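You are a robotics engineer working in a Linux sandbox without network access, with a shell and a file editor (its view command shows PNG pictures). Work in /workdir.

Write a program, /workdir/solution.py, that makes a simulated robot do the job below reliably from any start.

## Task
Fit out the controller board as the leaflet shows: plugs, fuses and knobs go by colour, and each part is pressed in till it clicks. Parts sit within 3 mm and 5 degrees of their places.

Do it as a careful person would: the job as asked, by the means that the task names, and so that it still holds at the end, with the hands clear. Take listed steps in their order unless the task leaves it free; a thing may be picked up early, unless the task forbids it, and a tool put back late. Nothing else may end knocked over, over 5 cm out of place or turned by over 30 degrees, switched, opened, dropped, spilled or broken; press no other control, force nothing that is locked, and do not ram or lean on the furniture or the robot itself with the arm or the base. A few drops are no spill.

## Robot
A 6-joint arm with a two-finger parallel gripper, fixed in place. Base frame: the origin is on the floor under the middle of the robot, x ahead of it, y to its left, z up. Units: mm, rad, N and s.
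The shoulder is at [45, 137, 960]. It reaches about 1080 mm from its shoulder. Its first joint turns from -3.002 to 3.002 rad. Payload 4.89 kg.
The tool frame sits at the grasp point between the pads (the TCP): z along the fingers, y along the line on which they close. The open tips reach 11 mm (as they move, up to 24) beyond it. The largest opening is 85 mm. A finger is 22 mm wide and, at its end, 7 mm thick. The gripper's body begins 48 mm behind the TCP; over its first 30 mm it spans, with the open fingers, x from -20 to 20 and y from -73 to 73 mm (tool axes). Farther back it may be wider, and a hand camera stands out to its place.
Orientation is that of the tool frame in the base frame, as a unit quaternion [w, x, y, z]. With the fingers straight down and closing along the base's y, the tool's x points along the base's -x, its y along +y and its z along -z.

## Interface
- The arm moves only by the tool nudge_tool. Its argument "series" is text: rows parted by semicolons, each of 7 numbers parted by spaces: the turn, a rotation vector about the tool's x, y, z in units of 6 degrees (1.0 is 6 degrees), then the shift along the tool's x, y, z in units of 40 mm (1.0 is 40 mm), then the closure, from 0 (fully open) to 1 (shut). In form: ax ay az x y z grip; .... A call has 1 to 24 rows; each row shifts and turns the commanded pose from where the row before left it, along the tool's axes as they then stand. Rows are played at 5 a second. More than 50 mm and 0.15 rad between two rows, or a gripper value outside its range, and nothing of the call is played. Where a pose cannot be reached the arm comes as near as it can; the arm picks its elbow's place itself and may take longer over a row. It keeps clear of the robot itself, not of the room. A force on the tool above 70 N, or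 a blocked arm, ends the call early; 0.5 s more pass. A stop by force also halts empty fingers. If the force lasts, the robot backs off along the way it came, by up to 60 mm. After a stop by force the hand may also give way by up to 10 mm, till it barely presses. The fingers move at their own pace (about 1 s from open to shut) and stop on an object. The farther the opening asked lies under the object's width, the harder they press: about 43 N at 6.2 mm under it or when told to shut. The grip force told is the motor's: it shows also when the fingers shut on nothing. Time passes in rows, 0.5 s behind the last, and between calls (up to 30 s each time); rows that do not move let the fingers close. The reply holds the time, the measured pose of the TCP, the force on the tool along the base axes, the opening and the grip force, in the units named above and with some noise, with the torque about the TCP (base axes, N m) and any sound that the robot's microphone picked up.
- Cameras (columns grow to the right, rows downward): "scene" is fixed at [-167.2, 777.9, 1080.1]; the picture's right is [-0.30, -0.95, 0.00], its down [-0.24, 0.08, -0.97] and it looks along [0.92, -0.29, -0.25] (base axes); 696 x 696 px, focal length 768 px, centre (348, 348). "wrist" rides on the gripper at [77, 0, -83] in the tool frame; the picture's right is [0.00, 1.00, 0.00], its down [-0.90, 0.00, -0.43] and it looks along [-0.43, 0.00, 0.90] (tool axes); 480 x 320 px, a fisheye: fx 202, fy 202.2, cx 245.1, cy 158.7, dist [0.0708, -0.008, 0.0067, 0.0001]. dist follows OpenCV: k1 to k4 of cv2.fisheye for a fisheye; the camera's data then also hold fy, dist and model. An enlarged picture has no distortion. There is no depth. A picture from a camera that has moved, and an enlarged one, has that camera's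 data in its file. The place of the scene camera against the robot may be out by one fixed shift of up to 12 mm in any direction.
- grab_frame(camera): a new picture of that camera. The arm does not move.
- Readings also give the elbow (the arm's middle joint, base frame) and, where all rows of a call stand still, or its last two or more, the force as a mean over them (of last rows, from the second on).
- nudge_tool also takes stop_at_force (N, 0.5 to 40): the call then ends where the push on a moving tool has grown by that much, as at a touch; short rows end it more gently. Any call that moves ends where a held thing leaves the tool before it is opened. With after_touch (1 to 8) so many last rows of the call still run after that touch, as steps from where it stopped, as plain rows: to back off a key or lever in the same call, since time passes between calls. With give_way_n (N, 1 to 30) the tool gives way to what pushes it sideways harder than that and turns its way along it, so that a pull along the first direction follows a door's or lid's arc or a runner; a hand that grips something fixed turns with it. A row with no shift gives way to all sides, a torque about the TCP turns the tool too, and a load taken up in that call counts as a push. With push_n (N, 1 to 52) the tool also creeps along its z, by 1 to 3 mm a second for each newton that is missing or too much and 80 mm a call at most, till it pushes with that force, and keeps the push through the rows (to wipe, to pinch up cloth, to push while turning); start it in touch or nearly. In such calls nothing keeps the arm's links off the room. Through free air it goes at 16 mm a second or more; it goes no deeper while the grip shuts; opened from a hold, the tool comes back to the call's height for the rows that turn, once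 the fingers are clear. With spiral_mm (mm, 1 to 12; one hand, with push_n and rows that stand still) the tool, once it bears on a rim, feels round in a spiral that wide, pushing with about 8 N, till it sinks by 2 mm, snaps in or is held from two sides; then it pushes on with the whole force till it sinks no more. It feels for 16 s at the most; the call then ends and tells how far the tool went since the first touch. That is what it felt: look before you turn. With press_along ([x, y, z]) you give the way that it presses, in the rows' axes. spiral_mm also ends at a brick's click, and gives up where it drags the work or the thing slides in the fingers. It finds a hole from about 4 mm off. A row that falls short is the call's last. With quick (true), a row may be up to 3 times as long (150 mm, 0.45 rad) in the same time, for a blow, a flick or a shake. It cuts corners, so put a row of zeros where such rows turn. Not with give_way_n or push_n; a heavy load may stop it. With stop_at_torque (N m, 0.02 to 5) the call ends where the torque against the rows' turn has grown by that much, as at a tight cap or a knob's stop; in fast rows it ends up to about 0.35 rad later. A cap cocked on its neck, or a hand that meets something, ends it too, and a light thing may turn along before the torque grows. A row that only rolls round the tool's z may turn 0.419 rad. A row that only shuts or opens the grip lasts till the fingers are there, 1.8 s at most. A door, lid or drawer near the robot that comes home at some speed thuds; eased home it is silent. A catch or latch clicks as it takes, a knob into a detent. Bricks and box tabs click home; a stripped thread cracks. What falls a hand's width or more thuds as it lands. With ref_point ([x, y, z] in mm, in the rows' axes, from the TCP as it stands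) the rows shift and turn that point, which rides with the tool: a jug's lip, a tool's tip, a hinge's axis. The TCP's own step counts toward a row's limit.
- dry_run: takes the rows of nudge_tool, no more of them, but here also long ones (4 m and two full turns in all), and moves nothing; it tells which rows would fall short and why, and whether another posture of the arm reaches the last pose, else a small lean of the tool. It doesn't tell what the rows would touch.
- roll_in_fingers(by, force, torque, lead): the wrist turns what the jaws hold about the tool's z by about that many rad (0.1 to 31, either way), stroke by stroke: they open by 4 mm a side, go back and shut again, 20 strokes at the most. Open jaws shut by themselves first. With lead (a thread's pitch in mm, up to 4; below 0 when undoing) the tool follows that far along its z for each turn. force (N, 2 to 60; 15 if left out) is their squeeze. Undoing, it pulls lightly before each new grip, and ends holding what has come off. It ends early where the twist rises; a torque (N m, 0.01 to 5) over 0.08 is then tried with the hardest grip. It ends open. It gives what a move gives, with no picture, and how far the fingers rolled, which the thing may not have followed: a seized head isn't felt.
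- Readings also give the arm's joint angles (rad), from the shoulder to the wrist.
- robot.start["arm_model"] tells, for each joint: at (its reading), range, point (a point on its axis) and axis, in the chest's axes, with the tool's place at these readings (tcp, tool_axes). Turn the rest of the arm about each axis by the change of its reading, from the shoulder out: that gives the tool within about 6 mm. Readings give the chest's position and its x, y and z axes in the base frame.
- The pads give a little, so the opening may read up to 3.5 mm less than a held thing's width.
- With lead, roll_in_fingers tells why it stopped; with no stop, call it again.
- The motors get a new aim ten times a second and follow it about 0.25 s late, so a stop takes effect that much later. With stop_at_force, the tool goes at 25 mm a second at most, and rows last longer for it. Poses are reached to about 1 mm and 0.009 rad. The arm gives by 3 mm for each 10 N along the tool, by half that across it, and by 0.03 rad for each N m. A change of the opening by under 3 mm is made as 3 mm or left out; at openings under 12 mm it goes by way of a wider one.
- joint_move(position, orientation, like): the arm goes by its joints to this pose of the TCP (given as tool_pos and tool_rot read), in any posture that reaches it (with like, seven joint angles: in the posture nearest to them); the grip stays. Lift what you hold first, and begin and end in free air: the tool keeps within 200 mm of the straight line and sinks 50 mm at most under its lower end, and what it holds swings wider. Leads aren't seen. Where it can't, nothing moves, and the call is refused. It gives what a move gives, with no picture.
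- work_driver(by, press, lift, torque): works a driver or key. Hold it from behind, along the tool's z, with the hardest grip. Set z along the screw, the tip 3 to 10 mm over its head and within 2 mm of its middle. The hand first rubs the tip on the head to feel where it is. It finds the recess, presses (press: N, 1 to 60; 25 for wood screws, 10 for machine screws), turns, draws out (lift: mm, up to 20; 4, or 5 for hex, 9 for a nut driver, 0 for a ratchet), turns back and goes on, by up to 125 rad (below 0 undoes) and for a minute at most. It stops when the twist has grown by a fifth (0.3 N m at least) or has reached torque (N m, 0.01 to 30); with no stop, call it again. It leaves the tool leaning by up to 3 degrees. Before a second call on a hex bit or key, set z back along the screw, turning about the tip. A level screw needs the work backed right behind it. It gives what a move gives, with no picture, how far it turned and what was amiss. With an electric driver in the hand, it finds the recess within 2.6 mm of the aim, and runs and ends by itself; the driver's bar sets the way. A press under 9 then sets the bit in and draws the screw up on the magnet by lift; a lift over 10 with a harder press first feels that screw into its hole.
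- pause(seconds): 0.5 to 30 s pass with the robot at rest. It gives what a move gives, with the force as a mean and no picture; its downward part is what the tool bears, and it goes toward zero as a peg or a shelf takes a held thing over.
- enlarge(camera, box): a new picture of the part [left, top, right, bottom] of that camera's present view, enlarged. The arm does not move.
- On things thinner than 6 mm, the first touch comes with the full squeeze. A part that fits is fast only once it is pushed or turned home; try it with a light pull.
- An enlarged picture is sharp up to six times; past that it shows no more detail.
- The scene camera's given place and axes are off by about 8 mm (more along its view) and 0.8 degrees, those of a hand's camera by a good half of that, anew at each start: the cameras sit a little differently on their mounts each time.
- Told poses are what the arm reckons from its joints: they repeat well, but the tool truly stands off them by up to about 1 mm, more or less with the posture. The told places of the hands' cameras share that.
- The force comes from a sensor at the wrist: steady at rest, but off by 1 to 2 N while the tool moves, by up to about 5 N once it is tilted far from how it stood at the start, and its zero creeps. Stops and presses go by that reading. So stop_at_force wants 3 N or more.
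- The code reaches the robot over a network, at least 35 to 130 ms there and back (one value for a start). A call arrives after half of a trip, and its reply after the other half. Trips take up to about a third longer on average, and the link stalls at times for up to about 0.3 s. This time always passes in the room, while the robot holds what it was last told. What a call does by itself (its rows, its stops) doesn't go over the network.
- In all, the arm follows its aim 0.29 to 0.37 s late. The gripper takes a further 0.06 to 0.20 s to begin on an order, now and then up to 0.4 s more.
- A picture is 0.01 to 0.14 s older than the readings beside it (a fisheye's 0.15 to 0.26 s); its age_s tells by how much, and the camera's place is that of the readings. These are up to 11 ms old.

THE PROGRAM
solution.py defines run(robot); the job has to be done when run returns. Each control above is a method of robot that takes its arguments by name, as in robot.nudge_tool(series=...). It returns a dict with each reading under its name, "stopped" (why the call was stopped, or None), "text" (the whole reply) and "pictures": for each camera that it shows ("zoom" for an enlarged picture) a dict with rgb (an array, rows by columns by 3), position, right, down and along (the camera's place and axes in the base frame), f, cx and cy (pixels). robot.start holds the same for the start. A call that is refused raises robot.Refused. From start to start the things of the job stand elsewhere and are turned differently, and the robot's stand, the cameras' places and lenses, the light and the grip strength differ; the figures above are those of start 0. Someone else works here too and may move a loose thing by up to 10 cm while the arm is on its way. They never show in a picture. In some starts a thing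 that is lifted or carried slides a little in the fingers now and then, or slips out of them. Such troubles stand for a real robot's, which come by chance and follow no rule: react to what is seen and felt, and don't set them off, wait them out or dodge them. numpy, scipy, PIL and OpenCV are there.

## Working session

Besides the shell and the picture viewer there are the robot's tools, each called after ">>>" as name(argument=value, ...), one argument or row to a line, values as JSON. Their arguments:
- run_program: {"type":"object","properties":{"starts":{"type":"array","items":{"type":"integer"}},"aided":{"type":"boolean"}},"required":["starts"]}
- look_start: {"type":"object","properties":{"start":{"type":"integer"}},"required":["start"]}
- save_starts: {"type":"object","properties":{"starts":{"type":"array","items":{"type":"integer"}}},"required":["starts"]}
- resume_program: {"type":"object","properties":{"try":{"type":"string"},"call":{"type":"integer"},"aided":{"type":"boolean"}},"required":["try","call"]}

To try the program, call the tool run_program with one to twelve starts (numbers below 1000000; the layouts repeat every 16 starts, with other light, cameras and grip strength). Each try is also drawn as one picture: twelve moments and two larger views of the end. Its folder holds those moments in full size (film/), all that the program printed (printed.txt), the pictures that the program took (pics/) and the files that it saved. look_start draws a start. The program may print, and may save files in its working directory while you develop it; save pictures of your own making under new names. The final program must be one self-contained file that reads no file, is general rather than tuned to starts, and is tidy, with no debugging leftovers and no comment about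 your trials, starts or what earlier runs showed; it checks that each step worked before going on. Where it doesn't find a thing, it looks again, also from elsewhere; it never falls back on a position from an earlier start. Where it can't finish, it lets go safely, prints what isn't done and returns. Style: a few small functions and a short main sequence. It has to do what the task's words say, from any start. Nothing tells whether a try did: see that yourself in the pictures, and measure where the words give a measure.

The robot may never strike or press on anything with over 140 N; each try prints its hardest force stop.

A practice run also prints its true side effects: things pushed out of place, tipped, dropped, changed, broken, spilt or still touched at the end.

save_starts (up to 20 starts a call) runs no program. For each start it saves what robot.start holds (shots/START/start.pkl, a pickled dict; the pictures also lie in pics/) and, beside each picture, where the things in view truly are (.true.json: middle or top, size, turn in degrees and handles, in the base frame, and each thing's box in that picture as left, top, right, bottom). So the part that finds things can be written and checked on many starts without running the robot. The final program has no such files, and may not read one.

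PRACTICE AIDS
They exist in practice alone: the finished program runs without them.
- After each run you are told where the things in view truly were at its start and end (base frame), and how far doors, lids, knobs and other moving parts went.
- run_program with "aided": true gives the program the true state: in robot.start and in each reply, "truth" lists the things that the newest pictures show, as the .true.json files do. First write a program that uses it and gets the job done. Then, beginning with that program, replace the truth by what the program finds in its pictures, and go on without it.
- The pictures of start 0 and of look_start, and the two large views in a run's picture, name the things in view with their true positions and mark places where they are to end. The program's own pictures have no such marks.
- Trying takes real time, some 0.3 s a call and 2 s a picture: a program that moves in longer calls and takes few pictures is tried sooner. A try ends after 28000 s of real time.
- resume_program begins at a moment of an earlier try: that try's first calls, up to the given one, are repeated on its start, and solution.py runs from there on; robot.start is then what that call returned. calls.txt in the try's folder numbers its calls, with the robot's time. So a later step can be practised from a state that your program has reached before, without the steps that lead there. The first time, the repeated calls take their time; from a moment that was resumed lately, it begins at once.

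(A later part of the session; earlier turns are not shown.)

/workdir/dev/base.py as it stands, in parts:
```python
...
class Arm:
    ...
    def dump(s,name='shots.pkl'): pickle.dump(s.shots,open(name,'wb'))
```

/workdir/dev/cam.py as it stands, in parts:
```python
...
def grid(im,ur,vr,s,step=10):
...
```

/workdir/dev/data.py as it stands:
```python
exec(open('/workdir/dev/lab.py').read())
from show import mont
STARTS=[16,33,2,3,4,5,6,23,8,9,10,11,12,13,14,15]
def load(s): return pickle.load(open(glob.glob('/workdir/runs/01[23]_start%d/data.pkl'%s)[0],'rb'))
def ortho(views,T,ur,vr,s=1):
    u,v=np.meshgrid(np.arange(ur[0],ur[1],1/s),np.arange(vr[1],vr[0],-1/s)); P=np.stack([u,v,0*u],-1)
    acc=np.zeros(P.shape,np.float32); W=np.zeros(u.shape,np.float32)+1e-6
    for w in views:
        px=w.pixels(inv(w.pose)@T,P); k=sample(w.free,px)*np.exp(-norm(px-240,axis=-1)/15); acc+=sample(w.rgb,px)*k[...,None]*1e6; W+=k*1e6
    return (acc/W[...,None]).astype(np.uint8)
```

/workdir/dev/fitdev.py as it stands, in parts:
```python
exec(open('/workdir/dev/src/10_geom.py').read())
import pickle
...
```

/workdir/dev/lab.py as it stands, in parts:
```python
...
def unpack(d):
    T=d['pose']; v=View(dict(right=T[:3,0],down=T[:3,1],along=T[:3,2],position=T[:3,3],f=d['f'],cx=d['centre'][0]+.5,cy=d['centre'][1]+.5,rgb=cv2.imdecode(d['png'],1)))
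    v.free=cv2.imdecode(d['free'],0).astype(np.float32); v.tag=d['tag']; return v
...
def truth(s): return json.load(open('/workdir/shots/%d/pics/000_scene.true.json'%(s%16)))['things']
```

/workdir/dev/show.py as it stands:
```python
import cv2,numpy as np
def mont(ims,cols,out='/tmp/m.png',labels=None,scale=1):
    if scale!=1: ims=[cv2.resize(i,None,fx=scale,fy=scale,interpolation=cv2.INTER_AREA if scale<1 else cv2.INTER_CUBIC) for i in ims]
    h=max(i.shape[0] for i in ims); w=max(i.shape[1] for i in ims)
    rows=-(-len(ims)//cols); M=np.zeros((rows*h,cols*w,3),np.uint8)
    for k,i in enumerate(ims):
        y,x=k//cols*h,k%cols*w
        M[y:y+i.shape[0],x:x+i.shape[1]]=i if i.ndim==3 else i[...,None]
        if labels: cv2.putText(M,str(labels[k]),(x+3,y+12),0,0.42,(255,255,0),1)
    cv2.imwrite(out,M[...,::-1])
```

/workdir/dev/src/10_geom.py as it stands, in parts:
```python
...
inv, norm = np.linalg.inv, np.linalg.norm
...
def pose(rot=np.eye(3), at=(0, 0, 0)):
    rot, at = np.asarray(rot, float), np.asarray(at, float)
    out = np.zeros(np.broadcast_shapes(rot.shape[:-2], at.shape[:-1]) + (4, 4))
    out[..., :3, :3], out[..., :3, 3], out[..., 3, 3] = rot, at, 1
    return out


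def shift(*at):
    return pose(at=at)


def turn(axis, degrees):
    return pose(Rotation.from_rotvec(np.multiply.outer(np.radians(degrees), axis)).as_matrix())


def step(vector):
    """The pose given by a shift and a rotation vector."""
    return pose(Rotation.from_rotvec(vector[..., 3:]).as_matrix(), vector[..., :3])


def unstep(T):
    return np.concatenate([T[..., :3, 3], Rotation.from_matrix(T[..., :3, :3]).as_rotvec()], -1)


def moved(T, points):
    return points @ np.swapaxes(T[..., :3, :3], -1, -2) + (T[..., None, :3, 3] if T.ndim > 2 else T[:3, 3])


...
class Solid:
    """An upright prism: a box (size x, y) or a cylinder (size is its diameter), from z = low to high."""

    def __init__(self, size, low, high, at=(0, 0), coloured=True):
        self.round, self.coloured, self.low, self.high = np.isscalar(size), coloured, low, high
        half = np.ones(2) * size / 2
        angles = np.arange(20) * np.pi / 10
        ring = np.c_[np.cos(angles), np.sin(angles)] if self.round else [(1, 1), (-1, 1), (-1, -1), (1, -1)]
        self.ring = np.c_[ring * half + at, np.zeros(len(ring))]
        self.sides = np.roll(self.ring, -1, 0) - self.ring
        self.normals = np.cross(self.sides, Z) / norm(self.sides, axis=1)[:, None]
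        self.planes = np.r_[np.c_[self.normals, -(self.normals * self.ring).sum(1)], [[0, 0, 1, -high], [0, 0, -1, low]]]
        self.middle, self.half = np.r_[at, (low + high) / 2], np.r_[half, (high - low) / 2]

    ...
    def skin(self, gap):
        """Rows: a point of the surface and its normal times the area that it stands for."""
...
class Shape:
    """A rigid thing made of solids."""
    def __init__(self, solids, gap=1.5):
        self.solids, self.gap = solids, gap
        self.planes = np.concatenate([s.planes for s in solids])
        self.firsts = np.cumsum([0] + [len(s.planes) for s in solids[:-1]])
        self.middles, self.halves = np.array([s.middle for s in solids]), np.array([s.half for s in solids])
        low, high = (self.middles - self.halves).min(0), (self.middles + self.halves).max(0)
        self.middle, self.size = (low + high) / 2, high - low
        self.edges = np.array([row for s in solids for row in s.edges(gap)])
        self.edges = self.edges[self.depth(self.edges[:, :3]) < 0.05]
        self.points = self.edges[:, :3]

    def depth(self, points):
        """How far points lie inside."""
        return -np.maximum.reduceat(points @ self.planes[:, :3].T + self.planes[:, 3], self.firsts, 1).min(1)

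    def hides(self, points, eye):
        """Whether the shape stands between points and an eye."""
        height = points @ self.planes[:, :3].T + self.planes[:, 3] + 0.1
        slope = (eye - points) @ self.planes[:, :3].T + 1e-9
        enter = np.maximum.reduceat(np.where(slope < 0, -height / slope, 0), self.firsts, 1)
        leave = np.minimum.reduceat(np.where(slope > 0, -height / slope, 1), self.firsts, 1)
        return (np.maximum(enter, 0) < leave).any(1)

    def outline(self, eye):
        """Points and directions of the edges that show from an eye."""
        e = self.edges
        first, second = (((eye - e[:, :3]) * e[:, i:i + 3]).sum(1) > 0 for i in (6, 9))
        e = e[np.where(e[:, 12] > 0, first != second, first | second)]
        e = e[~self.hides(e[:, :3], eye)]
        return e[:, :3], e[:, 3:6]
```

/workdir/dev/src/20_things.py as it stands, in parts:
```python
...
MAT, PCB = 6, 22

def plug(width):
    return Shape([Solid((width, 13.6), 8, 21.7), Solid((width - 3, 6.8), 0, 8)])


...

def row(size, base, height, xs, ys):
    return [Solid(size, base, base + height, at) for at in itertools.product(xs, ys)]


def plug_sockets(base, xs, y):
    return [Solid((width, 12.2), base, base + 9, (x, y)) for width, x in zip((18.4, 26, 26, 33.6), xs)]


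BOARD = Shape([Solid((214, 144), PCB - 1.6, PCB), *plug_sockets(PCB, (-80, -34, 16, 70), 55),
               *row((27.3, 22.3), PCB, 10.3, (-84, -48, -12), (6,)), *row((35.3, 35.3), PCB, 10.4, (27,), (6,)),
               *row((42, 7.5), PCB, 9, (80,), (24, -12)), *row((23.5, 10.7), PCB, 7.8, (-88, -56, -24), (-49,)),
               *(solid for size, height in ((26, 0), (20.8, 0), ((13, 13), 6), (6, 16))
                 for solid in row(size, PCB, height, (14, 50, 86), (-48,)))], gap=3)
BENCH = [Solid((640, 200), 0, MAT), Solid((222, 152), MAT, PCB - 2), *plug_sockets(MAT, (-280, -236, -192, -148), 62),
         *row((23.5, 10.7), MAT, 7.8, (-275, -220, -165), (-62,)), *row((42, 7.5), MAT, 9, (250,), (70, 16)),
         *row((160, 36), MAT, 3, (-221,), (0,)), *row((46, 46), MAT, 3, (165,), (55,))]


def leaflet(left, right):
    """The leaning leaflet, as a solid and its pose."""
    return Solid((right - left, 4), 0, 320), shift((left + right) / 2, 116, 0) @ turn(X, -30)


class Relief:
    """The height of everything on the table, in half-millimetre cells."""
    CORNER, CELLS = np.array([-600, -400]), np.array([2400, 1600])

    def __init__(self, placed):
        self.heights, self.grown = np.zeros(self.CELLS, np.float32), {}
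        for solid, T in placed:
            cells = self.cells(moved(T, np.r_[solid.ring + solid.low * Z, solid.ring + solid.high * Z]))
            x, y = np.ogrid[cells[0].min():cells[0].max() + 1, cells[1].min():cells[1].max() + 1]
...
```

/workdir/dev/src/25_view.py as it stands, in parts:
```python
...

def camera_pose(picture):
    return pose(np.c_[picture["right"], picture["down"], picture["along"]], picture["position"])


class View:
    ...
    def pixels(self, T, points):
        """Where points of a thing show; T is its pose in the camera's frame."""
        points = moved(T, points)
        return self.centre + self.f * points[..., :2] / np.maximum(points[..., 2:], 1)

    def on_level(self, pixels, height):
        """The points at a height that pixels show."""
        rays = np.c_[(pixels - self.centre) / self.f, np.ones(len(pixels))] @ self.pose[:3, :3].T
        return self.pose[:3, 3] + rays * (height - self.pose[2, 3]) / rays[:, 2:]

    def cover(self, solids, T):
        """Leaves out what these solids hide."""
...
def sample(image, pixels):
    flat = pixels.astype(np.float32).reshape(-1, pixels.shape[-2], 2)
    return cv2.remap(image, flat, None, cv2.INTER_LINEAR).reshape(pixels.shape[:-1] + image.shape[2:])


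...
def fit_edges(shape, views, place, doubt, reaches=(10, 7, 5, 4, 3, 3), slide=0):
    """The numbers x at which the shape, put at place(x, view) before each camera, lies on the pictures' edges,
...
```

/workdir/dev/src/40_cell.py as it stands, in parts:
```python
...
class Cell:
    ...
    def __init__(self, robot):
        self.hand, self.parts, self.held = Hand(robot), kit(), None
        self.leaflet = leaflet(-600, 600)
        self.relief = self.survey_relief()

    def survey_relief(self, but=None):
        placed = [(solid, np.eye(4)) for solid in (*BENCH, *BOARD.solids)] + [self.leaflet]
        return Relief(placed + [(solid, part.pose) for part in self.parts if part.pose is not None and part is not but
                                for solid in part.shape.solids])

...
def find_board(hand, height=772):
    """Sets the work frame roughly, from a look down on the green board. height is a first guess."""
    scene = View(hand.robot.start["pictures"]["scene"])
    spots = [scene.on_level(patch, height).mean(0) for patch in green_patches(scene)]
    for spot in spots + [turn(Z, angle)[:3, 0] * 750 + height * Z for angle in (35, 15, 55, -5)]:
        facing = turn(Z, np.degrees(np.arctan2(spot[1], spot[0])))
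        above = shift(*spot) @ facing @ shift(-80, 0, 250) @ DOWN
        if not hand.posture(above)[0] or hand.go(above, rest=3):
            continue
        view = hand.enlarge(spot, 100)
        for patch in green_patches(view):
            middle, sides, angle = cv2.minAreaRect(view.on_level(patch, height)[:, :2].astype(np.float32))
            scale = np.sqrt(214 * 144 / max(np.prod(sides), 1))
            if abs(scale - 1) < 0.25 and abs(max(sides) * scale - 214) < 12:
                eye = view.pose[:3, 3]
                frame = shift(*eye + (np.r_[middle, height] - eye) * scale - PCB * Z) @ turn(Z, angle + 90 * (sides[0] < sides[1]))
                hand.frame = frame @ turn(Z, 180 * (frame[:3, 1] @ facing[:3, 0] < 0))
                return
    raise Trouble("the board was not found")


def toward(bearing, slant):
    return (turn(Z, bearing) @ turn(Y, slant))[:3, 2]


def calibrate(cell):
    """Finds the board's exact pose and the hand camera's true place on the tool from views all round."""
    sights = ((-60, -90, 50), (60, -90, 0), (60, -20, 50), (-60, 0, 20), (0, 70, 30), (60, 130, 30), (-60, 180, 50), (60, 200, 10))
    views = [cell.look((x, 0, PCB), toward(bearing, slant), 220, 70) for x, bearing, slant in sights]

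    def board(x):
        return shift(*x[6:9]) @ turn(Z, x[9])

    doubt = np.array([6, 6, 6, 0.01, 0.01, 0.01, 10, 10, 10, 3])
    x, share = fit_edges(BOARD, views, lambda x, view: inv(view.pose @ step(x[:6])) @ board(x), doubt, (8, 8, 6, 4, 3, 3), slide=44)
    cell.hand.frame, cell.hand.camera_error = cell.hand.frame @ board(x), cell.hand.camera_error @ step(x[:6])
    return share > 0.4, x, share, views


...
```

View /tmp/m.png

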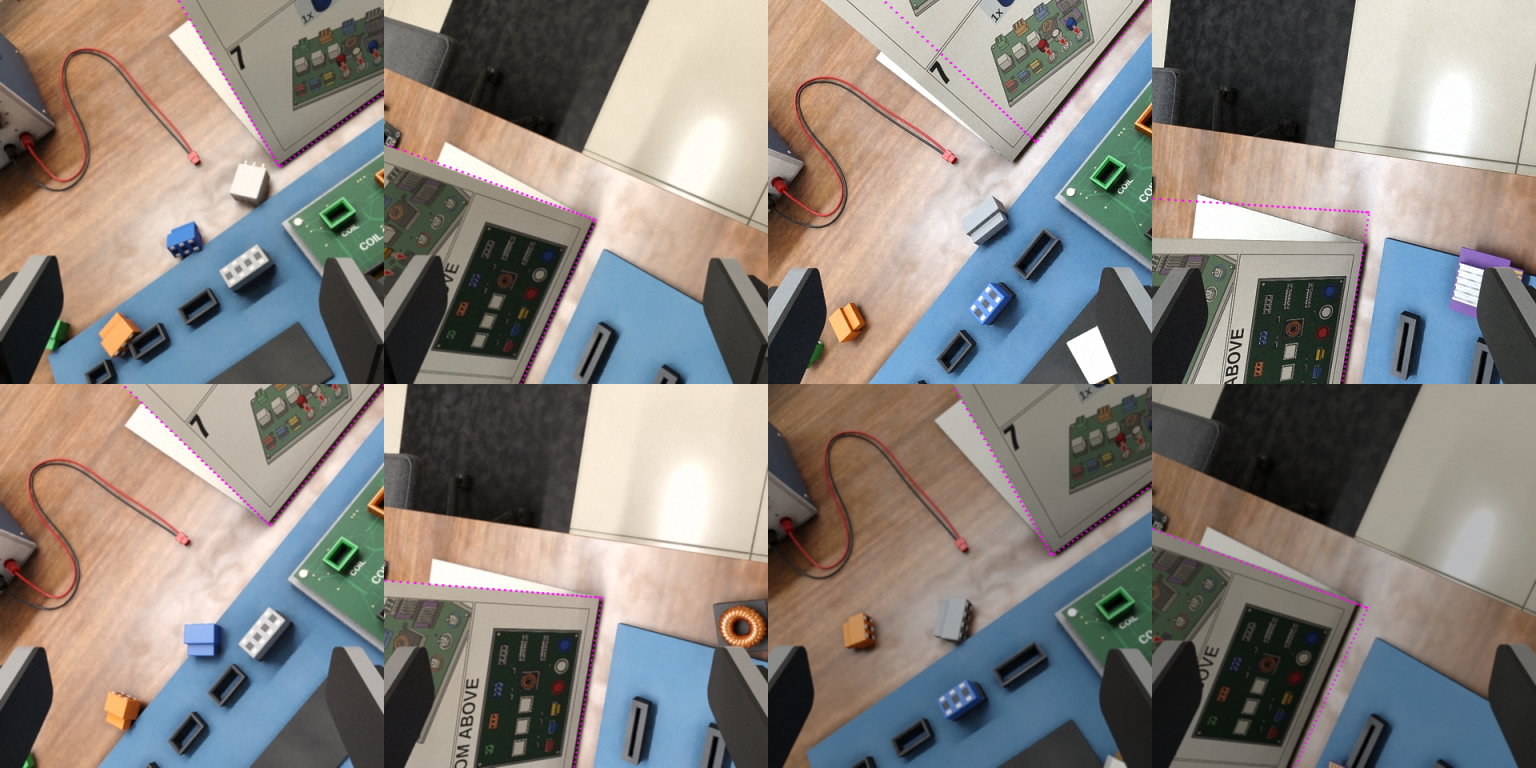

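```bash
cd /workdir/dev; cat > ref.py <<'EOF'
exec(open('data.py').read())
K=kit(); IDX=[0,1,2,3,5,6,7,10,11,12,4,8,9,13,14,15]   # truth index -> kit index
def refine(shape,T,views,reaches,slide=0):
    C=T@shift(*shape.middle); back=shift(*-shape.middle)
    x,q=fit_edges(shape,views,lambda x,v:inv(v.pose)@C@step(x)@back,np.array([5,5,5,.3,.3,.3]),reaches,slide); return C@step(x)@back,q
if __name__=='__main__':
  out={}
  for s in STARTS[int(sys.argv[1])::2]:
    D=load(s); line=[]
    for i,t in enumerate(truth(s)):
        V=[unpack(d) for d in D['close'][i]]; sh=K[IDX[i]].shape; c=inv(D['frame'])@shift(*t['centre']); best=[]
        tl=t['tilt']; opts=[turn(X,tl),turn(X,-tl)] if tl else [np.eye(4)]
        if tl>40 and i<7: opts+=[turn(Z,a)@turn(Y,b*tl) for a in(0,90) for b in(1,-1)]
        for R in opts:
            best.append(refine(sh,c@turn(Z,t['yaw'])@R@shift(*-sh.middle),V,(16,10,6,4)))
        T,q=max(best,key=lambda b:b[1]); T,q=refine(sh,T,V,(10,7,5,4,3,3)); out[s,i]=(T,q); line.append('%.2f'%q)
    print(s,' '.join(line),flush=True)
  pickle.dump(out,open('ref%s.pkl'%sys.argv[1],'wb'))
EOF
export OMP_NUM_THREADS=1 OPENBLAS_NUM_THREADS=1; time (python3 ref.py 0 & python3 ref.py 1; wait)
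```

```text
33 0.84 0.70 0.76 0.74 0.85 0.80 0.83 0.82 0.78 0.81 0.57 0.56 0.74 0.32 0.54 0.53
16 0.77 0.77 0.75 0.75 0.76 0.73 0.80 0.76 0.76 0.80 0.48 0.79 0.66 0.55 0.55 0.58
3 0.76 0.71 0.78 0.64 0.55 0.74 0.80 0.68 0.69 0.74 0.48 0.61 0.66 0.57 0.52 0.53
2 0.89 0.83 0.90 0.78 0.74 0.79 0.78 0.74 0.78 0.87 0.55 0.84 0.48 0.63 0.57 0.64
5 0.75 0.81 0.64 0.71 0.75 0.65 0.76 0.83 0.81 0.87 0.54 0.75 0.70 0.56 0.52 0.69
4 0.82 0.79 0.73 0.81 0.82 0.73 0.70 0.74 0.69 0.66 0.52 0.72 0.71 0.62 0.50 0.54
23 0.83 0.71 0.74 0.58 0.66 0.73 0.80 0.83 0.75 0.84 0.56 0.77 0.76 0.58 0.61 0.52
6 0.72 0.80 0.69 0.76 0.80 0.83 0.85 0.68 0.82 0.85 0.54 0.80 0.81 0.59 0.66 0.53
9 0.76 0.83 0.60 0.75 0.75 0.78 0.32 0.76 0.72 0.83 0.55 0.79 0.65 0.56 0.50 0.59
8 0.88 0.79 0.69 0.68 0.75 0.66 0.72 0.75 0.86 0.79 0.57 0.72 0.81 0.58 0.52 0.60
11 0.61 0.62 0.60 0.76 0.69 0.84 0.72 0.75 0.75 0.88 0.44 0.75 0.81 0.61 0.56 0.50
10 0.73 0.79 0.71 0.67 0.12 0.82 0.67 0.71 0.74 0.59 0.58 0.69 0.70 0.59 0.58 0.56
13 0.69 0.74 0.63 0.72 0.77 0.78 0.76 0.82 0.80 0.74 0.56 0.86 0.79 0.55 0.54 0.59
12 0.72 0.78 0.65 0.64 0.70 0.62 0.71 0.73 0.42 0.77 0.48 0.64 0.56 0.54 0.45 0.40
15 0.84 0.86 0.84 0.71 0.80 0.75 0.71 0.81 0.77 0.81 0.48 0.67 0.71 0.57 0.59 0.57
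14 0.81 0.74 0.57 0.65 0.79 0.68 0.79 0.86 0.78 0.73 0.55 0.84 0.64 0.60 0.47 0.54
real	0m10.261s
user	0m20.052s
sys	0m0.224s
```

```bash
cd /workdir/dev; cat > stats.py <<'EOF'
__name__='x'; exec(open('ref.py').read())
import matplotlib; matplotlib.use('Agg'); import matplotlib.pyplot as plt
R={**pickle.load(open('ref0.pkl','rb')),**pickle.load(open('ref1.pkl','rb'))}
C={};rng=np.random.default_rng(0)
for s in STARTS:
    D=load(s)
    for i in range(16):
        T,q=R[s,i]; p=K[IDX[i]]
        if q<.45: continue
        sk=np.array([r for so in p.shape.solids if so.coloured for r in so.skin(3)]); sk=sk[p.shape.depth(sk[:,:3])<.05]
        for k,d in enumerate(D['close'][i]):
            v=unpack(d); M=inv(v.pose)@T; eye=inv(M)[:3,3]; e=eye-sk[:,:3]; w=(e*sk[:,3:]).sum(1)/norm(e,axis=1); w=np.maximum(w,0)*~p.shape.hides(sk[:,:3],eye)
            j=rng.choice(len(sk),12,p=w/w.sum()); hsv=cv2.cvtColor(v.soft**2,cv2.COLOR_RGB2HSV)
            C.setdefault(p.colour,[]).append(hsv[tuple(np.clip(np.round(v.pixels(M,sk[j,:3])),0,479).astype(int).T[::-1])])
            px=rng.uniform(20,440,(25,2)); G=v.on_level(px,3); far=np.min([norm(G[:,:2]-moved(R[s,m][0],K[IDX[m]].shape.middle)[:2],axis=1) for m in range(16)],0)>27
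            onmat=(abs(G[:,0])<312)&(abs(G[:,1])<92)&(abs(G[:,0])>130); wood=((abs(G[:,0])>328)|(abs(G[:,1])>108))&(G[:,0]<375)&((G[:,1]<112)|(G[:,0]<-130))
            for n,m in(('mat',onmat),('wood',wood)): C.setdefault(n,[]).append(hsv[tuple(px[m&far].astype(int).T[::-1])])
C={k:np.concatenate(v) for k,v in C.items()}
fig,ax=plt.subplots(3,4,figsize=(16,11)); ax=ax.ravel()
for a,(k,v) in zip(ax,C.items()):
    h=(v[:,0]+60)%360-60; a.scatter(h,v[:,1],c=v[:,2],s=3,vmin=0,vmax=1,cmap='jet'); a.set_title(k); a.set_xlim(-60,300); a.set_ylim(0,1); a.grid(); a.set_xticks(range(-60,301,30))
plt.tight_layout(); plt.savefig('/tmp/m.png',dpi=90)
EOF
python3 stats.py
```

```text
Traceback (most recent call last):
  File "/workdir/dev/stats.py", line 2, in <module>
    import matplotlib; matplotlib.use('Agg'); import matplotlib.pyplot as plt
    ^^^^^^^^^^^^^^^^^
ModuleNotFoundError: No module named 'matplotlib'
```

```bash
cd /workdir/dev; python3 - <<'EOF'
s=open('stats.py').read()
s=s.replace("import matplotlib; matplotlib.use('Agg'); import matplotlib.pyplot as plt\n","")
s=s[:s.index('fig,ax')]+'''ims=[]
for k,v in C.items():
    im=np.full((300,480,3),255,np.uint8); h=(v[:,0]+60)%360
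    for g in range(0,361,30): cv2.line(im,(int(g*4/3),0),(int(g*4/3),300),(200,200,200)); cv2.putText(im,str(g-60),(int(g*4/3)+1,296),0,.35,(0,0,0))
    for g in range(0,300,30): cv2.line(im,(0,g),(480,g),(200,200,200))
    col=cv2.applyColorMap((v[:,2:]*255).astype(np.uint8),cv2.COLORMAP_JET)[:,0,::-1]
    for j in rng.permutation(len(v))[:2500]: cv2.circle(im,(int(h[j]*4/3),int(300-v[j,1]*300)),1,col[j].tolist(),-1)
    cv2.putText(im,k,(200,20),0,.6,(0,0,0),2); cv2.rectangle(im,(0,0),(479,299),(0,0,0)); ims.append(im)
mont(ims,3)
'''
open('stats.py','w').write(s)
EOF
python3 stats.py
```

```text
(no output)
```

View /tmp/m.png

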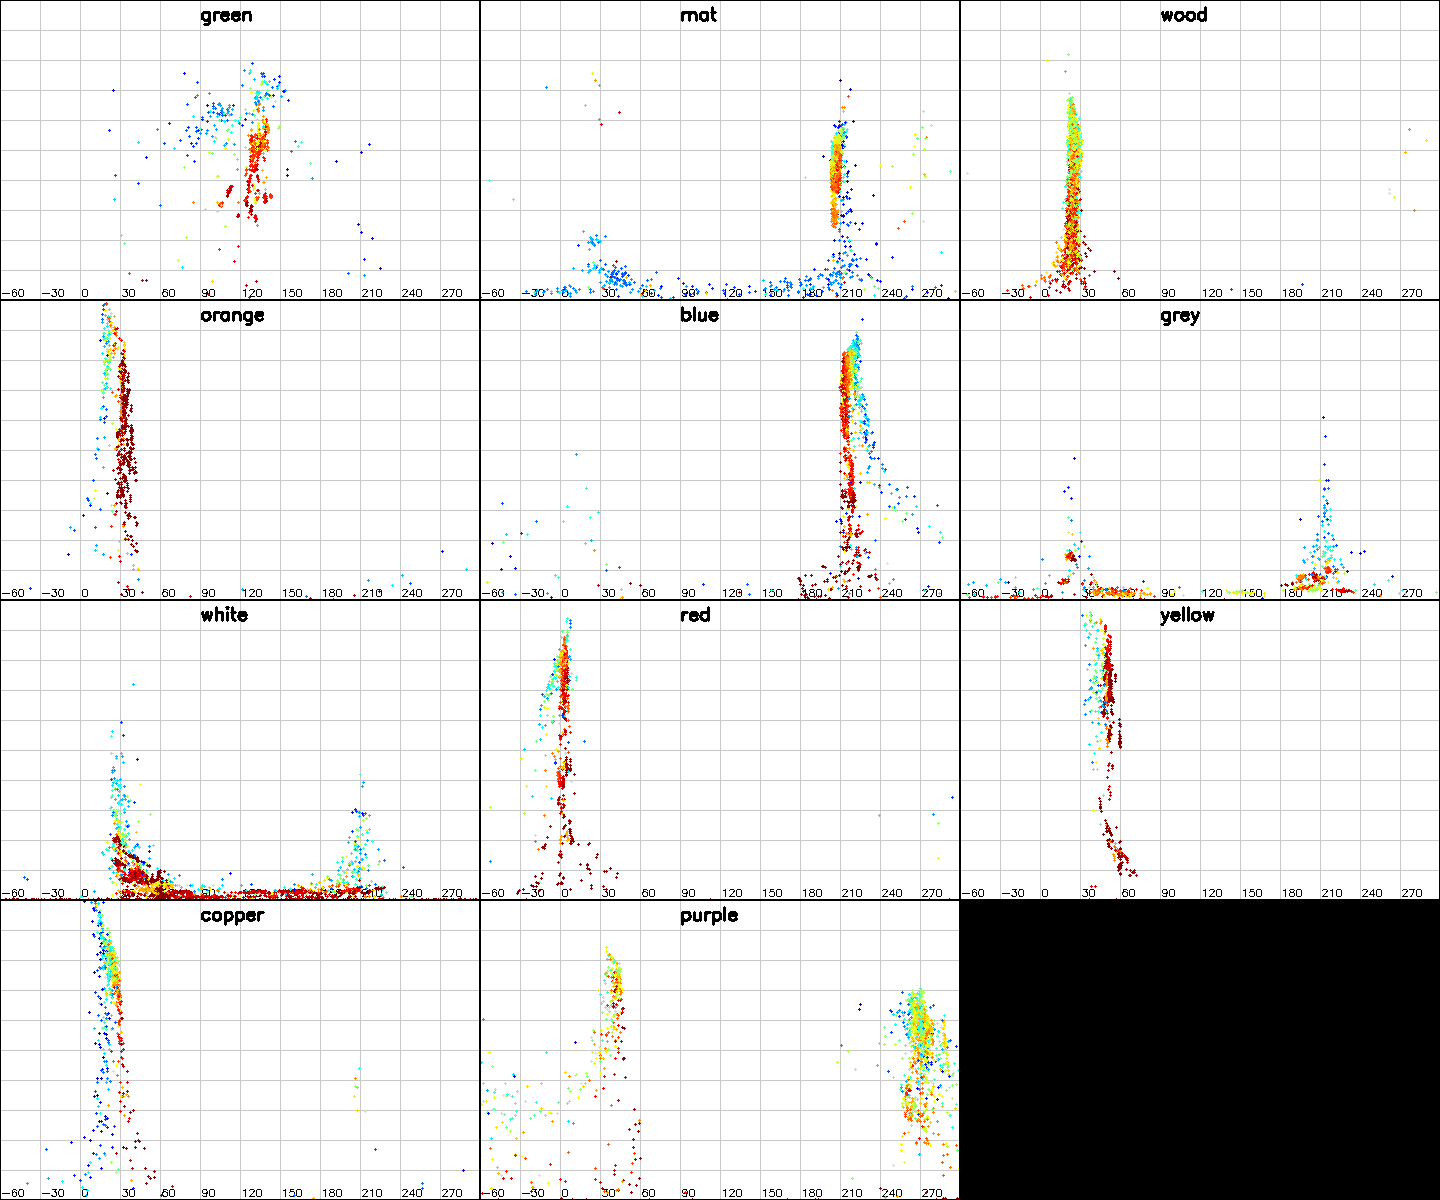

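```bash
cd /workdir/dev; cat > v1.py <<'EOF'
__name__='x'; exec(open('ref.py').read())
R={**pickle.load(open('ref0.pkl','rb')),**pickle.load(open('ref1.pkl','rb'))}
ims=[];lab=[]
for s,i in ((2,15),(6,14),(9,14),(12,15),(23,3),(4,3),(9,6),(12,8),(11,10),(3,10)):
    D=load(s)
    for d in D['close'][i]: v=unpack(d); c=v.pixels(inv(v.pose)@R[s,i][0],K[IDX[i]].shape.middle); ims.append(cv2.resize(cv2.getRectSubPix(v.rgb,(260,260),tuple(map(float,c))),(190,190),interpolation=cv2.INTER_AREA)); lab.append((s,i))
mont(ims,8,labels=lab)
EOF
python3 v1.py
```

```text
(no output)
```

View /tmp/m.png

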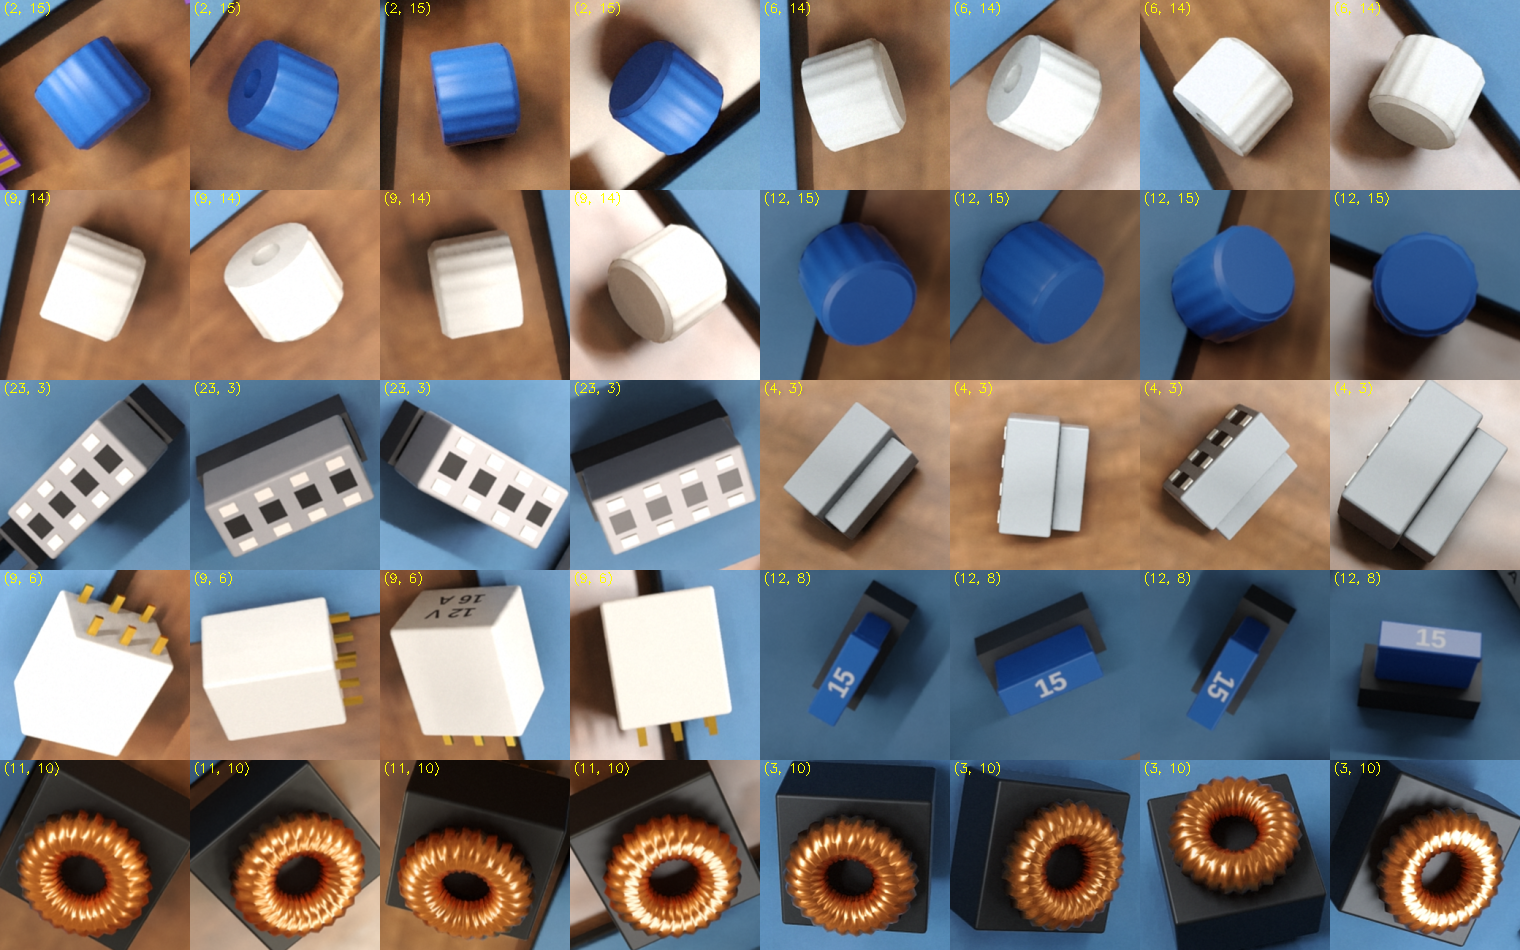

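```bash
cd /workdir/dev/src; python3 - <<'EOF'
s=open('10_geom.py').read()
s=s.replace('''at=(0, 0), coloured=True):
        self.round, self.coloured, self.low, self.high = np.isscalar(size), coloured, low, high''','''at=(0, 0), colour=None):
        self.round, self.colour, self.low, self.high = np.isscalar(size), colour, low, high''')
s=s.replace('''        self.points = self.edges[:, :3]
''','''        self.points = self.edges[:, :3]
        skins = [(s.colour, np.array(list(s.skin(4)))) for s in solids if s.colour]
        self.skins = [(colour, skin[self.depth(skin[:, :3] + 0.01 * skin[:, 3:]) < 0]) for colour, skin in skins]
''')
open('10_geom.py','w').write(s)
s=open('20_things.py').read()
a=s.index('def plug(width)'); b=s.index('def row(')
s=s[:a]+'''def row(size, base, height, xs, ys, colour=None):
    return [Solid(size, base, base + height, at, colour) for at in itertools.product(xs, ys)]


def plug(colour, width, poles):
    xs = (np.arange(poles) - (poles - 1) / 2) * 7.6
    return [Solid((width, 13.6), 8, 21.7, colour=colour), Solid((width - 3, 6.8), 0, 8, colour=colour),
            *row((4.2, 4.2), 21.7, 0, xs, (0,))]


def relay(colour):
    return [Solid((21.9, 16.7), 4, 29, colour=colour), *row((1.7, 0.7), 0, 4, (-7, 0, 7), (-5.5, 5.5))]


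def fuse(colour):
    return [Solid((18.7, 5.2), 6.6, 17.4, colour=colour), Solid((19.2, 5.8), 17.4, 19.1, colour=colour),
            *row((5.1, 0.8), 0, 6.6, (-4.7, 4.7), (0,), "grey")]


def transformer(colour):
    return [Solid((29.7, 29.7), 4, 21, colour="black"), Solid(26, 23.5, 26, colour=colour), Solid(21, 26, 28.5, colour=colour)]


def card(colour):
    return [Solid((42, 1.6), 8, 38, colour=colour), Solid((34, 1.6), 0, 8), Solid((24, 13.6), 8, 36, colour="grey")]


def knob(colour):
    return [Solid(19.6, 0, 14.7, colour=colour), Solid(17.4, 14.7, 16, colour=colour), Solid(6.4, -0.15, 0)]


class Part:
    def __init__(self, kind, colour, x, y, z, *sizes):
        self.kind, self.colour, self.name = kind, colour, f"{colour} {kind.__name__}"
        self.shape, self.rough = (Shape(kind(colour, *sizes), gap) for gap in (1.2, 3.5))
        self.seat, self.pose, self.done = shift(x, y, PCB + z), None, False

    @property
    def middle(self):
        return moved(self.pose, self.shape.middle)


def kit():
    """The parts in the leaflet's order, with their seats."""
    return [Part(plug, "green", -80, 55, 1, 16.1, 2), Part(plug, "orange", -34, 55, 1, 23.6, 3),
            Part(plug, "blue", 16, 55, 1, 23.6, 3), Part(plug, "grey", 70, 55, 1, 31.3, 4),
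            Part(transformer, "copper", 27, 6, 0.4),
            *(Part(relay, "white", x, 6, 0.4) for x in (-12, -48, -84)),
            *(Part(card, "purple", 80, y, 1) for y in (24, -12)),
            *(Part(fuse, colour, x, -49, 1) for colour, x in (("red", -88), ("blue", -56), ("yellow", -24))),
            *(Part(knob, colour, x, -48, 6) for colour, x in (("red", 14), ("white", 50), ("blue", 86)))]


'''+s[s.index('def plug_sockets'):]
a=s.index('def leaflet'); b=s.index('class Relief')
s=s[:a]+'''LEAFLET = Shape([Solid((420, 1.5), 0, 297)], gap=4)


'''+s[b:]
s=s.replace('''*row((160, 36), MAT, 3, (-221,), (0,)), *row((46, 46), MAT, 3, (165,), (55,))]
''','''*row((160, 36), MAT, 3, (-221,), (0,)), *row((46, 46), MAT, 3, (165,), (55,))]
OUTSKIRTS = [Solid((1200, 110), 0, 150, (0, 345)), Solid((200, 800), 0, 30, (-500, 0))]  # where other things may stand
''')
open('20_things.py','w').write(s)
s=open('25_view.py').read()
s=s.replace('''def camera_pose''','''# Ranges of hue, saturation and value.
COLOURS = {"green": [((75, 165), (0.2, 1), (0.15, 1))],
           "orange": [((10, 42), (0.72, 1), (0.3, 1)), ((28, 43), (0.3, 1), (0.93, 1))],
           "copper": [((5, 38), (0.68, 1), (0.15, 1))],
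           "yellow": [((43, 66), (0.3, 1), (0.3, 1))],
           "red": [((-25, 11), (0.35, 1), (0.15, 1))],
           "blue": [((212, 245), (0.28, 1), (0.15, 1)), ((200, 245), (0.66, 1), (0.15, 1))],
           "purple": [((250, 305), (0.2, 1), (0.15, 1))],
           "white": [((-30, 330), (0, 0.22), (0.55, 1))],
           "grey": [((-30, 330), (0, 0.19), (0.45, 1))],
           "black": [((-30, 330), (0, 0.25), (0, 0.5)), ((-30, 330), (0, 1), (0, 0.15))]}


def camera_pose''')
s=s.replace('''np.float32)

    def pixels''','''np.float32)
        self.maps = {}

    def shows(self, colour):
        """Per pixel: 1 where it has the colour, -1 where it has another, 0 where it is too dark to tell."""
        if colour not in self.maps:
            hsv = cv2.cvtColor(self.soft ** 2, cv2.COLOR_RGB2HSV)
            hsv[..., 0] = (hsv[..., 0] + 30) % 360 - 30
            has = np.any([cv2.inRange(hsv, *np.array(box, float).T + [[-1e-4], [1e-4]]) for box in COLOURS[colour]], 0)
            lit = hsv[..., 2] > max(min(box[2][0] for box in COLOURS[colour]), 0.15)
            self.maps[colour] = cv2.GaussianBlur(np.where(has, 1, -1.0 * lit).astype(np.float32) * self.free, (0, 0), 1.5)
        return self.maps[colour]

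    def grain(self, blur):
        """Per pixel: the products xx, xy and yy of the picture's slopes, evened out and blurred."""
        if blur not in self.maps:
            x, y = (cv2.Sobel(self.soft, -1, *order) / 4 for order in ((1, 0), (0, 1)))
            products = np.stack([(a * b).sum(2) for a, b in ((x, x), (x, y), (y, y))], -1)
            products *= (self.free / (products[..., 0] + products[..., 2] + 0.05 ** 2))[..., None]
            self.maps[blur] = cv2.GaussianBlur(products, (0, 0), blur) * np.hypot(1, blur / 1.5)
        return self.maps[blur]

    def sees(self, point):
        at = self.pixels(inv(self.pose), point[None])
        return abs(at - self.centre).max() < 900 and sample(self.free, at + 30 * np.array([[1, 0], [-1, 0], [0, 1], [0, -1]])).min() > 0.9

    def pixels''')
open('25_view.py','w').write(s)
EOF
cat > 27_find.py <<'EOF'
# ---------------------------------------------------------------- finding parts

RESTS = np.array([turn(Z, yaw) @ lie for lie, span in ((turn(X, 90), 360), (turn(Y, 90), 360), (np.eye(4), 180))
                  for yaw in range(0, span, 15)])
FLIPS = np.array([np.eye(4), turn(X, 180), *turn(Z, np.array([45, 90, 135])), *turn(Y, np.array([90, 270])), *turn(X, np.array([90, 270]))])
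RANDOM = np.random.default_rng(0)


def likeness(part, views, poses, blur):
    """How well the part, at each of the poses, explains the pictures' colours and edges. blur is in mm."""
    shape, total = part.rough, 0
    edges = shape.edges.astype(np.float32)
    for view in views:
        T = (inv(view.pose) @ poses).astype(np.float32)
        eyes = -(T[:, None, :3, 3] @ T[:, :3, :3])[:, 0]
        distance = norm(eyes, axis=1).mean()
        for colour, skin in shape.skins:
            facing = np.maximum(eyes @ skin[:, 3:].T - (skin[:, :3] * skin[:, 3:]).sum(1), 0) / distance
            total += (facing * sample(view.shows(colour), view.pixels(T, skin[:, :3].astype(np.float32)))).sum(1)
        first, second = (eyes @ edges[:, i:i + 3].T > (edges[:, :3] * edges[:, i:i + 3]).sum(1) for i in (6, 9))
        at = view.pixels(T, edges[:, :3])
        x, y = np.moveaxis(view.pixels(T, edges[:, :3] + edges[:, 3:6]) - at, -1, 0)
        xx, xy, yy = np.moveaxis(sample(view.grain(max(1, round(blur * view.f / distance))), at), -1, 0)
        across = ((xx - yy) * (y * y - x * x) - 4 * xy * x * y) / (x * x + y * y + 1e-6)
        weight = np.where(edges[:, 12] > 0, first != second, first | second) * shape.exposed * sample(view.free, at)
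        total += 5 * shape.gap * (weight * (np.clip(across, 0, 1) - 0.25)).sum(1)
    return total / len(views)


def climb(part, views, poses, spread, blurs):
    """Improves each pose by trying others round it, ever nearer. Gives the poses and their likeness, the best first."""
    middle = shift(*part.shape.middle)
    for round_, blur in enumerate(blurs):
        tries = RANDOM.normal(size=(len(poses), 48, 6)) * spread * 0.8 ** round_
        tries[:, 0] = 0
        scores = likeness(part, views, ((poses @ middle)[:, None] @ step(tries.reshape(-1, 6)).reshape(-1, 48, 4, 4) @ inv(middle)).reshape(-1, 4, 4), blur)
        best = np.take_along_axis(tries, np.argsort(-scores.reshape(-1, 48))[:, :5, None], 1)
        poses = poses @ middle @ step(np.average(best, 1, (4, 2, 2, 1, 1))) @ inv(middle)
    scores = likeness(part, views, poses, blurs[-1])
    return poses[np.argsort(-scores)], np.sort(scores)[::-1]


def sharpen(part, views, T, reaches=(7, 5, 4, 3, 3)):
    """A nearby pose that lies exactly on the pictures' edges, and the share of the outline that does."""
    middle = shift(*part.shape.middle)
    x, share = fit_edges(part.shape, views, lambda x, view: inv(view.pose) @ T @ middle @ step(x) @ inv(middle),
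                         np.array([3, 3, 3, 0.2, 0.2, 0.2]), reaches)
    return T @ middle @ step(x) @ inv(middle), share


def polish(part, views, poses):
    """The best pose near these or near their look-alikes: its likeness, the pose and its share of the outline."""
    middle, spread = shift(*part.shape.middle), np.array([2, 2, 2, 0.17, 0.17, 0.17])
    poses = climb(part, views, poses, spread, (1.5, 1.5, 1.5, 1, 1, 1))[0]
    poses = np.r_[poses[1:4], poses[0] @ middle @ FLIPS @ inv(middle)]
    poses = climb(part, views, poses, spread * 0.8, (1.5, 1.5, 1, 1, 1, 0.6, 0.6))[0]
    fits = [sharpen(part, views, T) for T in poses[:4]]
    scores = likeness(part, views, np.array([T for T, _ in fits]), 0.3)
    return (scores.max(), *fits[scores.argmax()])


def locate(part, views, spot):
    """The best pose of a part near a spot, however it lies."""
    views = [view for view in views if view.sees(spot)]
    if len(views) < 2:
        return -np.inf, None, 0
    rests = RESTS @ shift(*-part.shape.middle)
    rests = pose(at=np.outer(-moved(rests, part.rough.points)[..., 2].min(1), Z)) @ rests
    floors = (PCB, PCB + 9) if (abs(spot[:2]) < (110, 75)).all() else (1, MAT + 1)
    offsets = pose(at=list(itertools.product((-6, 0, 6), (-6, 0, 6), floors)))
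    poses = shift(*spot[:2], 0) @ offsets @ rests[:, None]
    scores = likeness(part, views, poses.reshape(-1, 4, 4), 2).reshape(poses.shape[:2])
    best = np.argsort(-scores.max(1))[:14]
    return polish(part, views, poses[best, scores.argmax(1)[best]])


def spots(colour, views):
    """Places that stand out in a colour, the clearest first."""
    grid = np.stack(np.meshgrid(np.arange(-450, 390, 2.0), np.arange(-200, 260, 2.0), 14.0), -1)[:, :, 0]
    pixels = [view.pixels(inv(view.pose), grid) for view in views]
    level = sum(sample(view.shows(colour), at).clip(0) for view, at in zip(views, pixels))
    level /= np.maximum(sum(sample(view.free, at) for view, at in zip(views, pixels)), 1)
    peaks = cv2.GaussianBlur(level, (0, 0), 3) - cv2.GaussianBlur(level, (0, 0), 10)
    tops = (peaks == cv2.dilate(peaks, np.ones((11, 11)))) & (peaks > 0.07)
    return grid[tops][np.argsort(-peaks[tops])]


def find(wanted, views, known, on_board=False):
    """Gives the wanted parts the poses that the pictures bear out best, clear of the known parts."""
    found, taken = [], [part.middle for part in known]
    for colour in {part.colour for part in wanted}:
        kinds = {part.name: part for part in wanted if part.colour == colour}
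        places = [spot for spot in spots(colour, views) if (on_board or (abs(spot[:2]) > (116, 81)).any())
                  and all(norm((spot - middle)[:2]) > 10 for middle in taken)]
        found += [(*locate(part, views, spot), part) for spot in places[:12] for part in kinds.values()]
    for score, T, share, like in sorted(found, key=lambda entry: -entry[0]):
        part = next((part for part in wanted if part.name == like.name and part.pose is None), None)
        if score > 0 and part and all(norm(moved(T, part.shape.middle) - middle) > 14 for middle in taken):
            part.pose, part.score = T, (score, share)
            taken.append(part.middle)
    return found
EOF
python3 - <<'EOF'
s=open('10_geom.py').read()
s=s.replace('''        self.points = self.edges[:, :3]
''','''        self.points = self.edges[:, :3]
        self.exposed = self.depth(self.points + 0.3 * (self.edges[:, 6:9] + self.edges[:, 9:12])) < -0.05
''')
open('10_geom.py','w').write(s)
s=open('40_cell.py').read()
s=s.replace("self.leaflet = leaflet(-600, 600)","self.leaflet = shift(115, 118, 0) @ turn(X, -30)")
s=s.replace("for solid in (*BENCH, *BOARD.solids)] + [self.leaflet]","for solid in (*BENCH, *OUTSKIRTS, *BOARD.solids)] + [(LEAFLET.solids[0], self.leaflet)]")
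open('40_cell.py','w').write(s)
EOF
cd ..; cat > t_find.py <<'EOF'
__name__='x'; exec(open('ref.py').read())
R={**pickle.load(open('ref0.pkl','rb')),**pickle.load(open('ref1.pkl','rb'))}
def diff(p,A,B):
    d=norm(moved(A,p.shape.middle)-moved(B,p.shape.middle))
    if p.kind is knob: return d,np.degrees(np.arccos(np.clip(A[:3,2]@B[:3,2],-1,1)))
    return d,min(np.degrees(norm(unstep(inv(A)@B@turn(Z,a))[3:])) for a in range(0,360,90 if p.kind is transformer else 180))
def go(s):
    D=load(s); V=[unpack(d) for d in D['survey']]
    for v in V: v.cover(LEAFLET.solids,shift(115,118,0)@turn(X,-30))
    P=kit(); t=time.time(); found=find(P,V,[]); line=[]
    for k,p in enumerate(P):
        if p.pose is None: line.append('[%s none]'%p.name); continue
        c=[(diff(p,p.pose,R[s,i][0]),i) for i in range(16) if K[IDX[i]].name==p.name]; (d,a),i=min(c)
        line.append('%d/%.2f'%p.score+('[%s %d d%.1f a%d q%.2f]'%(p.name,i,d,a,R[s,i][1]) if d>1.5 or a>8 else ''))
    print(s,len(found),'%.0fs'%(time.time()-t),' '.join(line),flush=True)
    return [p.pose for p in P]
if sys.argv[0].endswith('t_find.py'):
    out={s:go(s) for s in STARTS[int(sys.argv[1])::2]}; pickle.dump(out,open('found%s.pkl'%sys.argv[1],'wb'))
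EOF
export OMP_NUM_THREADS=1 OPENBLAS_NUM_THREADS=1; time (python3 t_find.py 0 & python3 t_find.py 1; wait)
```

```text
16 61 16s 801/0.89 1091/0.88 1026/0.82 1235/0.97 852/0.68 1283/0.97 1238/0.93 1040/0.94 1885/0.78 1459/0.84 698/0.78 703/0.81 668/0.78 898/0.84 895/0.73 891/0.64
33 88 24s 800/0.88 645/0.90 781/0.59[blue plug 2 d7.2 a91 q0.76] 1293/0.80 557/0.75 1256/0.78[white relay 5 d4.1 a179 q0.80] 1205/0.92 1056/0.90 1941/0.82 1623/0.82 668/0.78 667/0.81 742/0.88 353/0.51[red knob 13 d487.2 a83 q0.32] 872/0.68 740/0.80
2 63 14s 772/0.87 902/0.90 1092/0.94 1161/0.92 923/0.71 1304/0.94 1231/0.86 1140/0.92 2167/0.85 1068/0.54[purple card 12 d2.6 a12 q0.48] 473/0.91 639/0.85 731/0.91 [red knob none] 784/0.65 720/0.55[blue knob 15 d1.7 a97 q0.64]
3 89 19s 658/0.82 671/0.91 1022/0.90 [grey plug none] 687/0.76 1239/0.97 1216/0.98 1092/0.97 2190/0.88 [purple card none] 711/0.82 709/0.83 573/0.84 923/0.89 924/0.73 733/0.87
4 64 15s [green plug none] 1047/0.93 747/0.80 1157/0.85 627/0.72 1151/0.89 1147/0.93 [white relay none] 2317/0.90 1730/0.80[purple card 11 d3.4 a12 q0.72] 762/0.96 453/0.89 506/0.89 830/0.84 761/0.64 771/0.87
5 73 15s 839/0.87 [orange plug none] 853/0.88 1234/0.93 1059/0.70 1126/0.98 1090/0.95 [white relay none] 1977/0.82[purple card 12 d2.1 a6 q0.70] 1875/0.81 725/0.90 685/0.88 753/0.93 [red knob none] 792/0.72 694/0.55[blue knob 15 d1.5 a96 q0.69]
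6 73 14s 789/0.90 [orange plug none] 800/0.85 1204/0.66[grey plug 3 d1.9 a39 q0.76] 543/0.68 1216/0.96 1113/0.91 1106/0.88 1639/0.75 [purple card none] 453/0.93 682/0.82 720/0.77 951/0.90 591/0.66[white knob 14 d0.5 a174 q0.66] 776/0.83
23 73 17s 796/0.87 730/0.86 997/0.82 1272/0.93 775/0.70 1267/0.90 1123/0.88 936/0.44[white relay 5 d269.8 a29 q0.73] 2070/0.83 2069/0.77 730/0.85 666/0.77 680/0.83 960/0.86 869/0.58 747/0.74
8 63 18s [green plug none] 793/0.85 778/0.85 1371/0.84 546/0.73 1222/0.93 1145/0.95 1060/0.88 1679/0.82 1593/0.86 466/0.97 371/0.84 683/0.83 897/0.86 790/0.66 745/0.85
9 71 15s 743/0.86 644/0.90 1009/0.79 885/0.41[grey plug 3 d285.8 a94 q0.75] 884/0.75 1148/0.92 1093/0.84[white relay 6 d1.1 a71 q0.32] [white relay none] 2103/0.82 2101/0.88 [red fuse none] 742/0.79 [yellow fuse none] [red knob none] 680/0.52[white knob 14 d2.2 a98 q0.50] 967/0.75
10 66 17s 769/0.86 [orange plug none] 910/0.90 1349/0.94 894/0.71 1297/0.94[white relay 4 d2.5 a6 q0.12] 1198/0.91 1174/0.88 2075/0.84 1711/0.63[purple card 11 d9.2 a174 q0.69] 715/0.83 724/0.84 483/0.83[yellow fuse 9 d1.8 a11 q0.59] [red knob none] 783/0.72 758/0.82
11 65 16s 667/0.83 1081/0.83 838/0.81 1279/0.85 620/0.68 1393/0.93 1241/0.95 949/0.50[white relay 4 d147.5 a70 q0.69] 2138/0.88 2084/0.85 683/0.73 677/0.85 706/0.81 [red knob none] 927/0.76 714/0.88
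12 66 14s 744/0.86 [orange plug none] 815/0.75 1225/0.77 1146/0.68 1201/0.91 [white relay none] [white relay none] 1990/0.80 1891/0.74 729/0.86 419/0.59[blue fuse 8 d141.4 a114 q0.42] 677/0.80 931/0.81 860/0.73 724/0.72
13 62 13s 829/0.93 739/0.94 900/0.84 1347/0.93 [copper transformer none] 1213/0.86 1110/0.92 [white relay none] 2089/0.88 1868/0.80 644/0.85 712/0.88 723/0.81 440/0.60[red knob 13 d514.5 a83 q0.55] 881/0.65 932/0.73
14 61 14s 745/0.89 434/0.92 631/0.77[blue plug 2 d5.7 a8 q0.57] [grey plug none] 814/0.76 1116/0.98 1091/0.82 1027/0.92 1998/0.78 1779/0.78 721/0.79 677/0.82 707/0.88 823/0.83 831/0.70 941/0.83
15 63 15s 794/0.85 1091/0.87 1041/0.89 1238/0.90 971/0.75 1313/0.93 1287/0.92 1180/0.94 1975/0.84 1454/0.85 779/0.88 705/0.84 779/0.90 854/0.85 893/0.81 757/0.90
real	2m16.429s
user	4m15.655s
sys	0m3.725s
```

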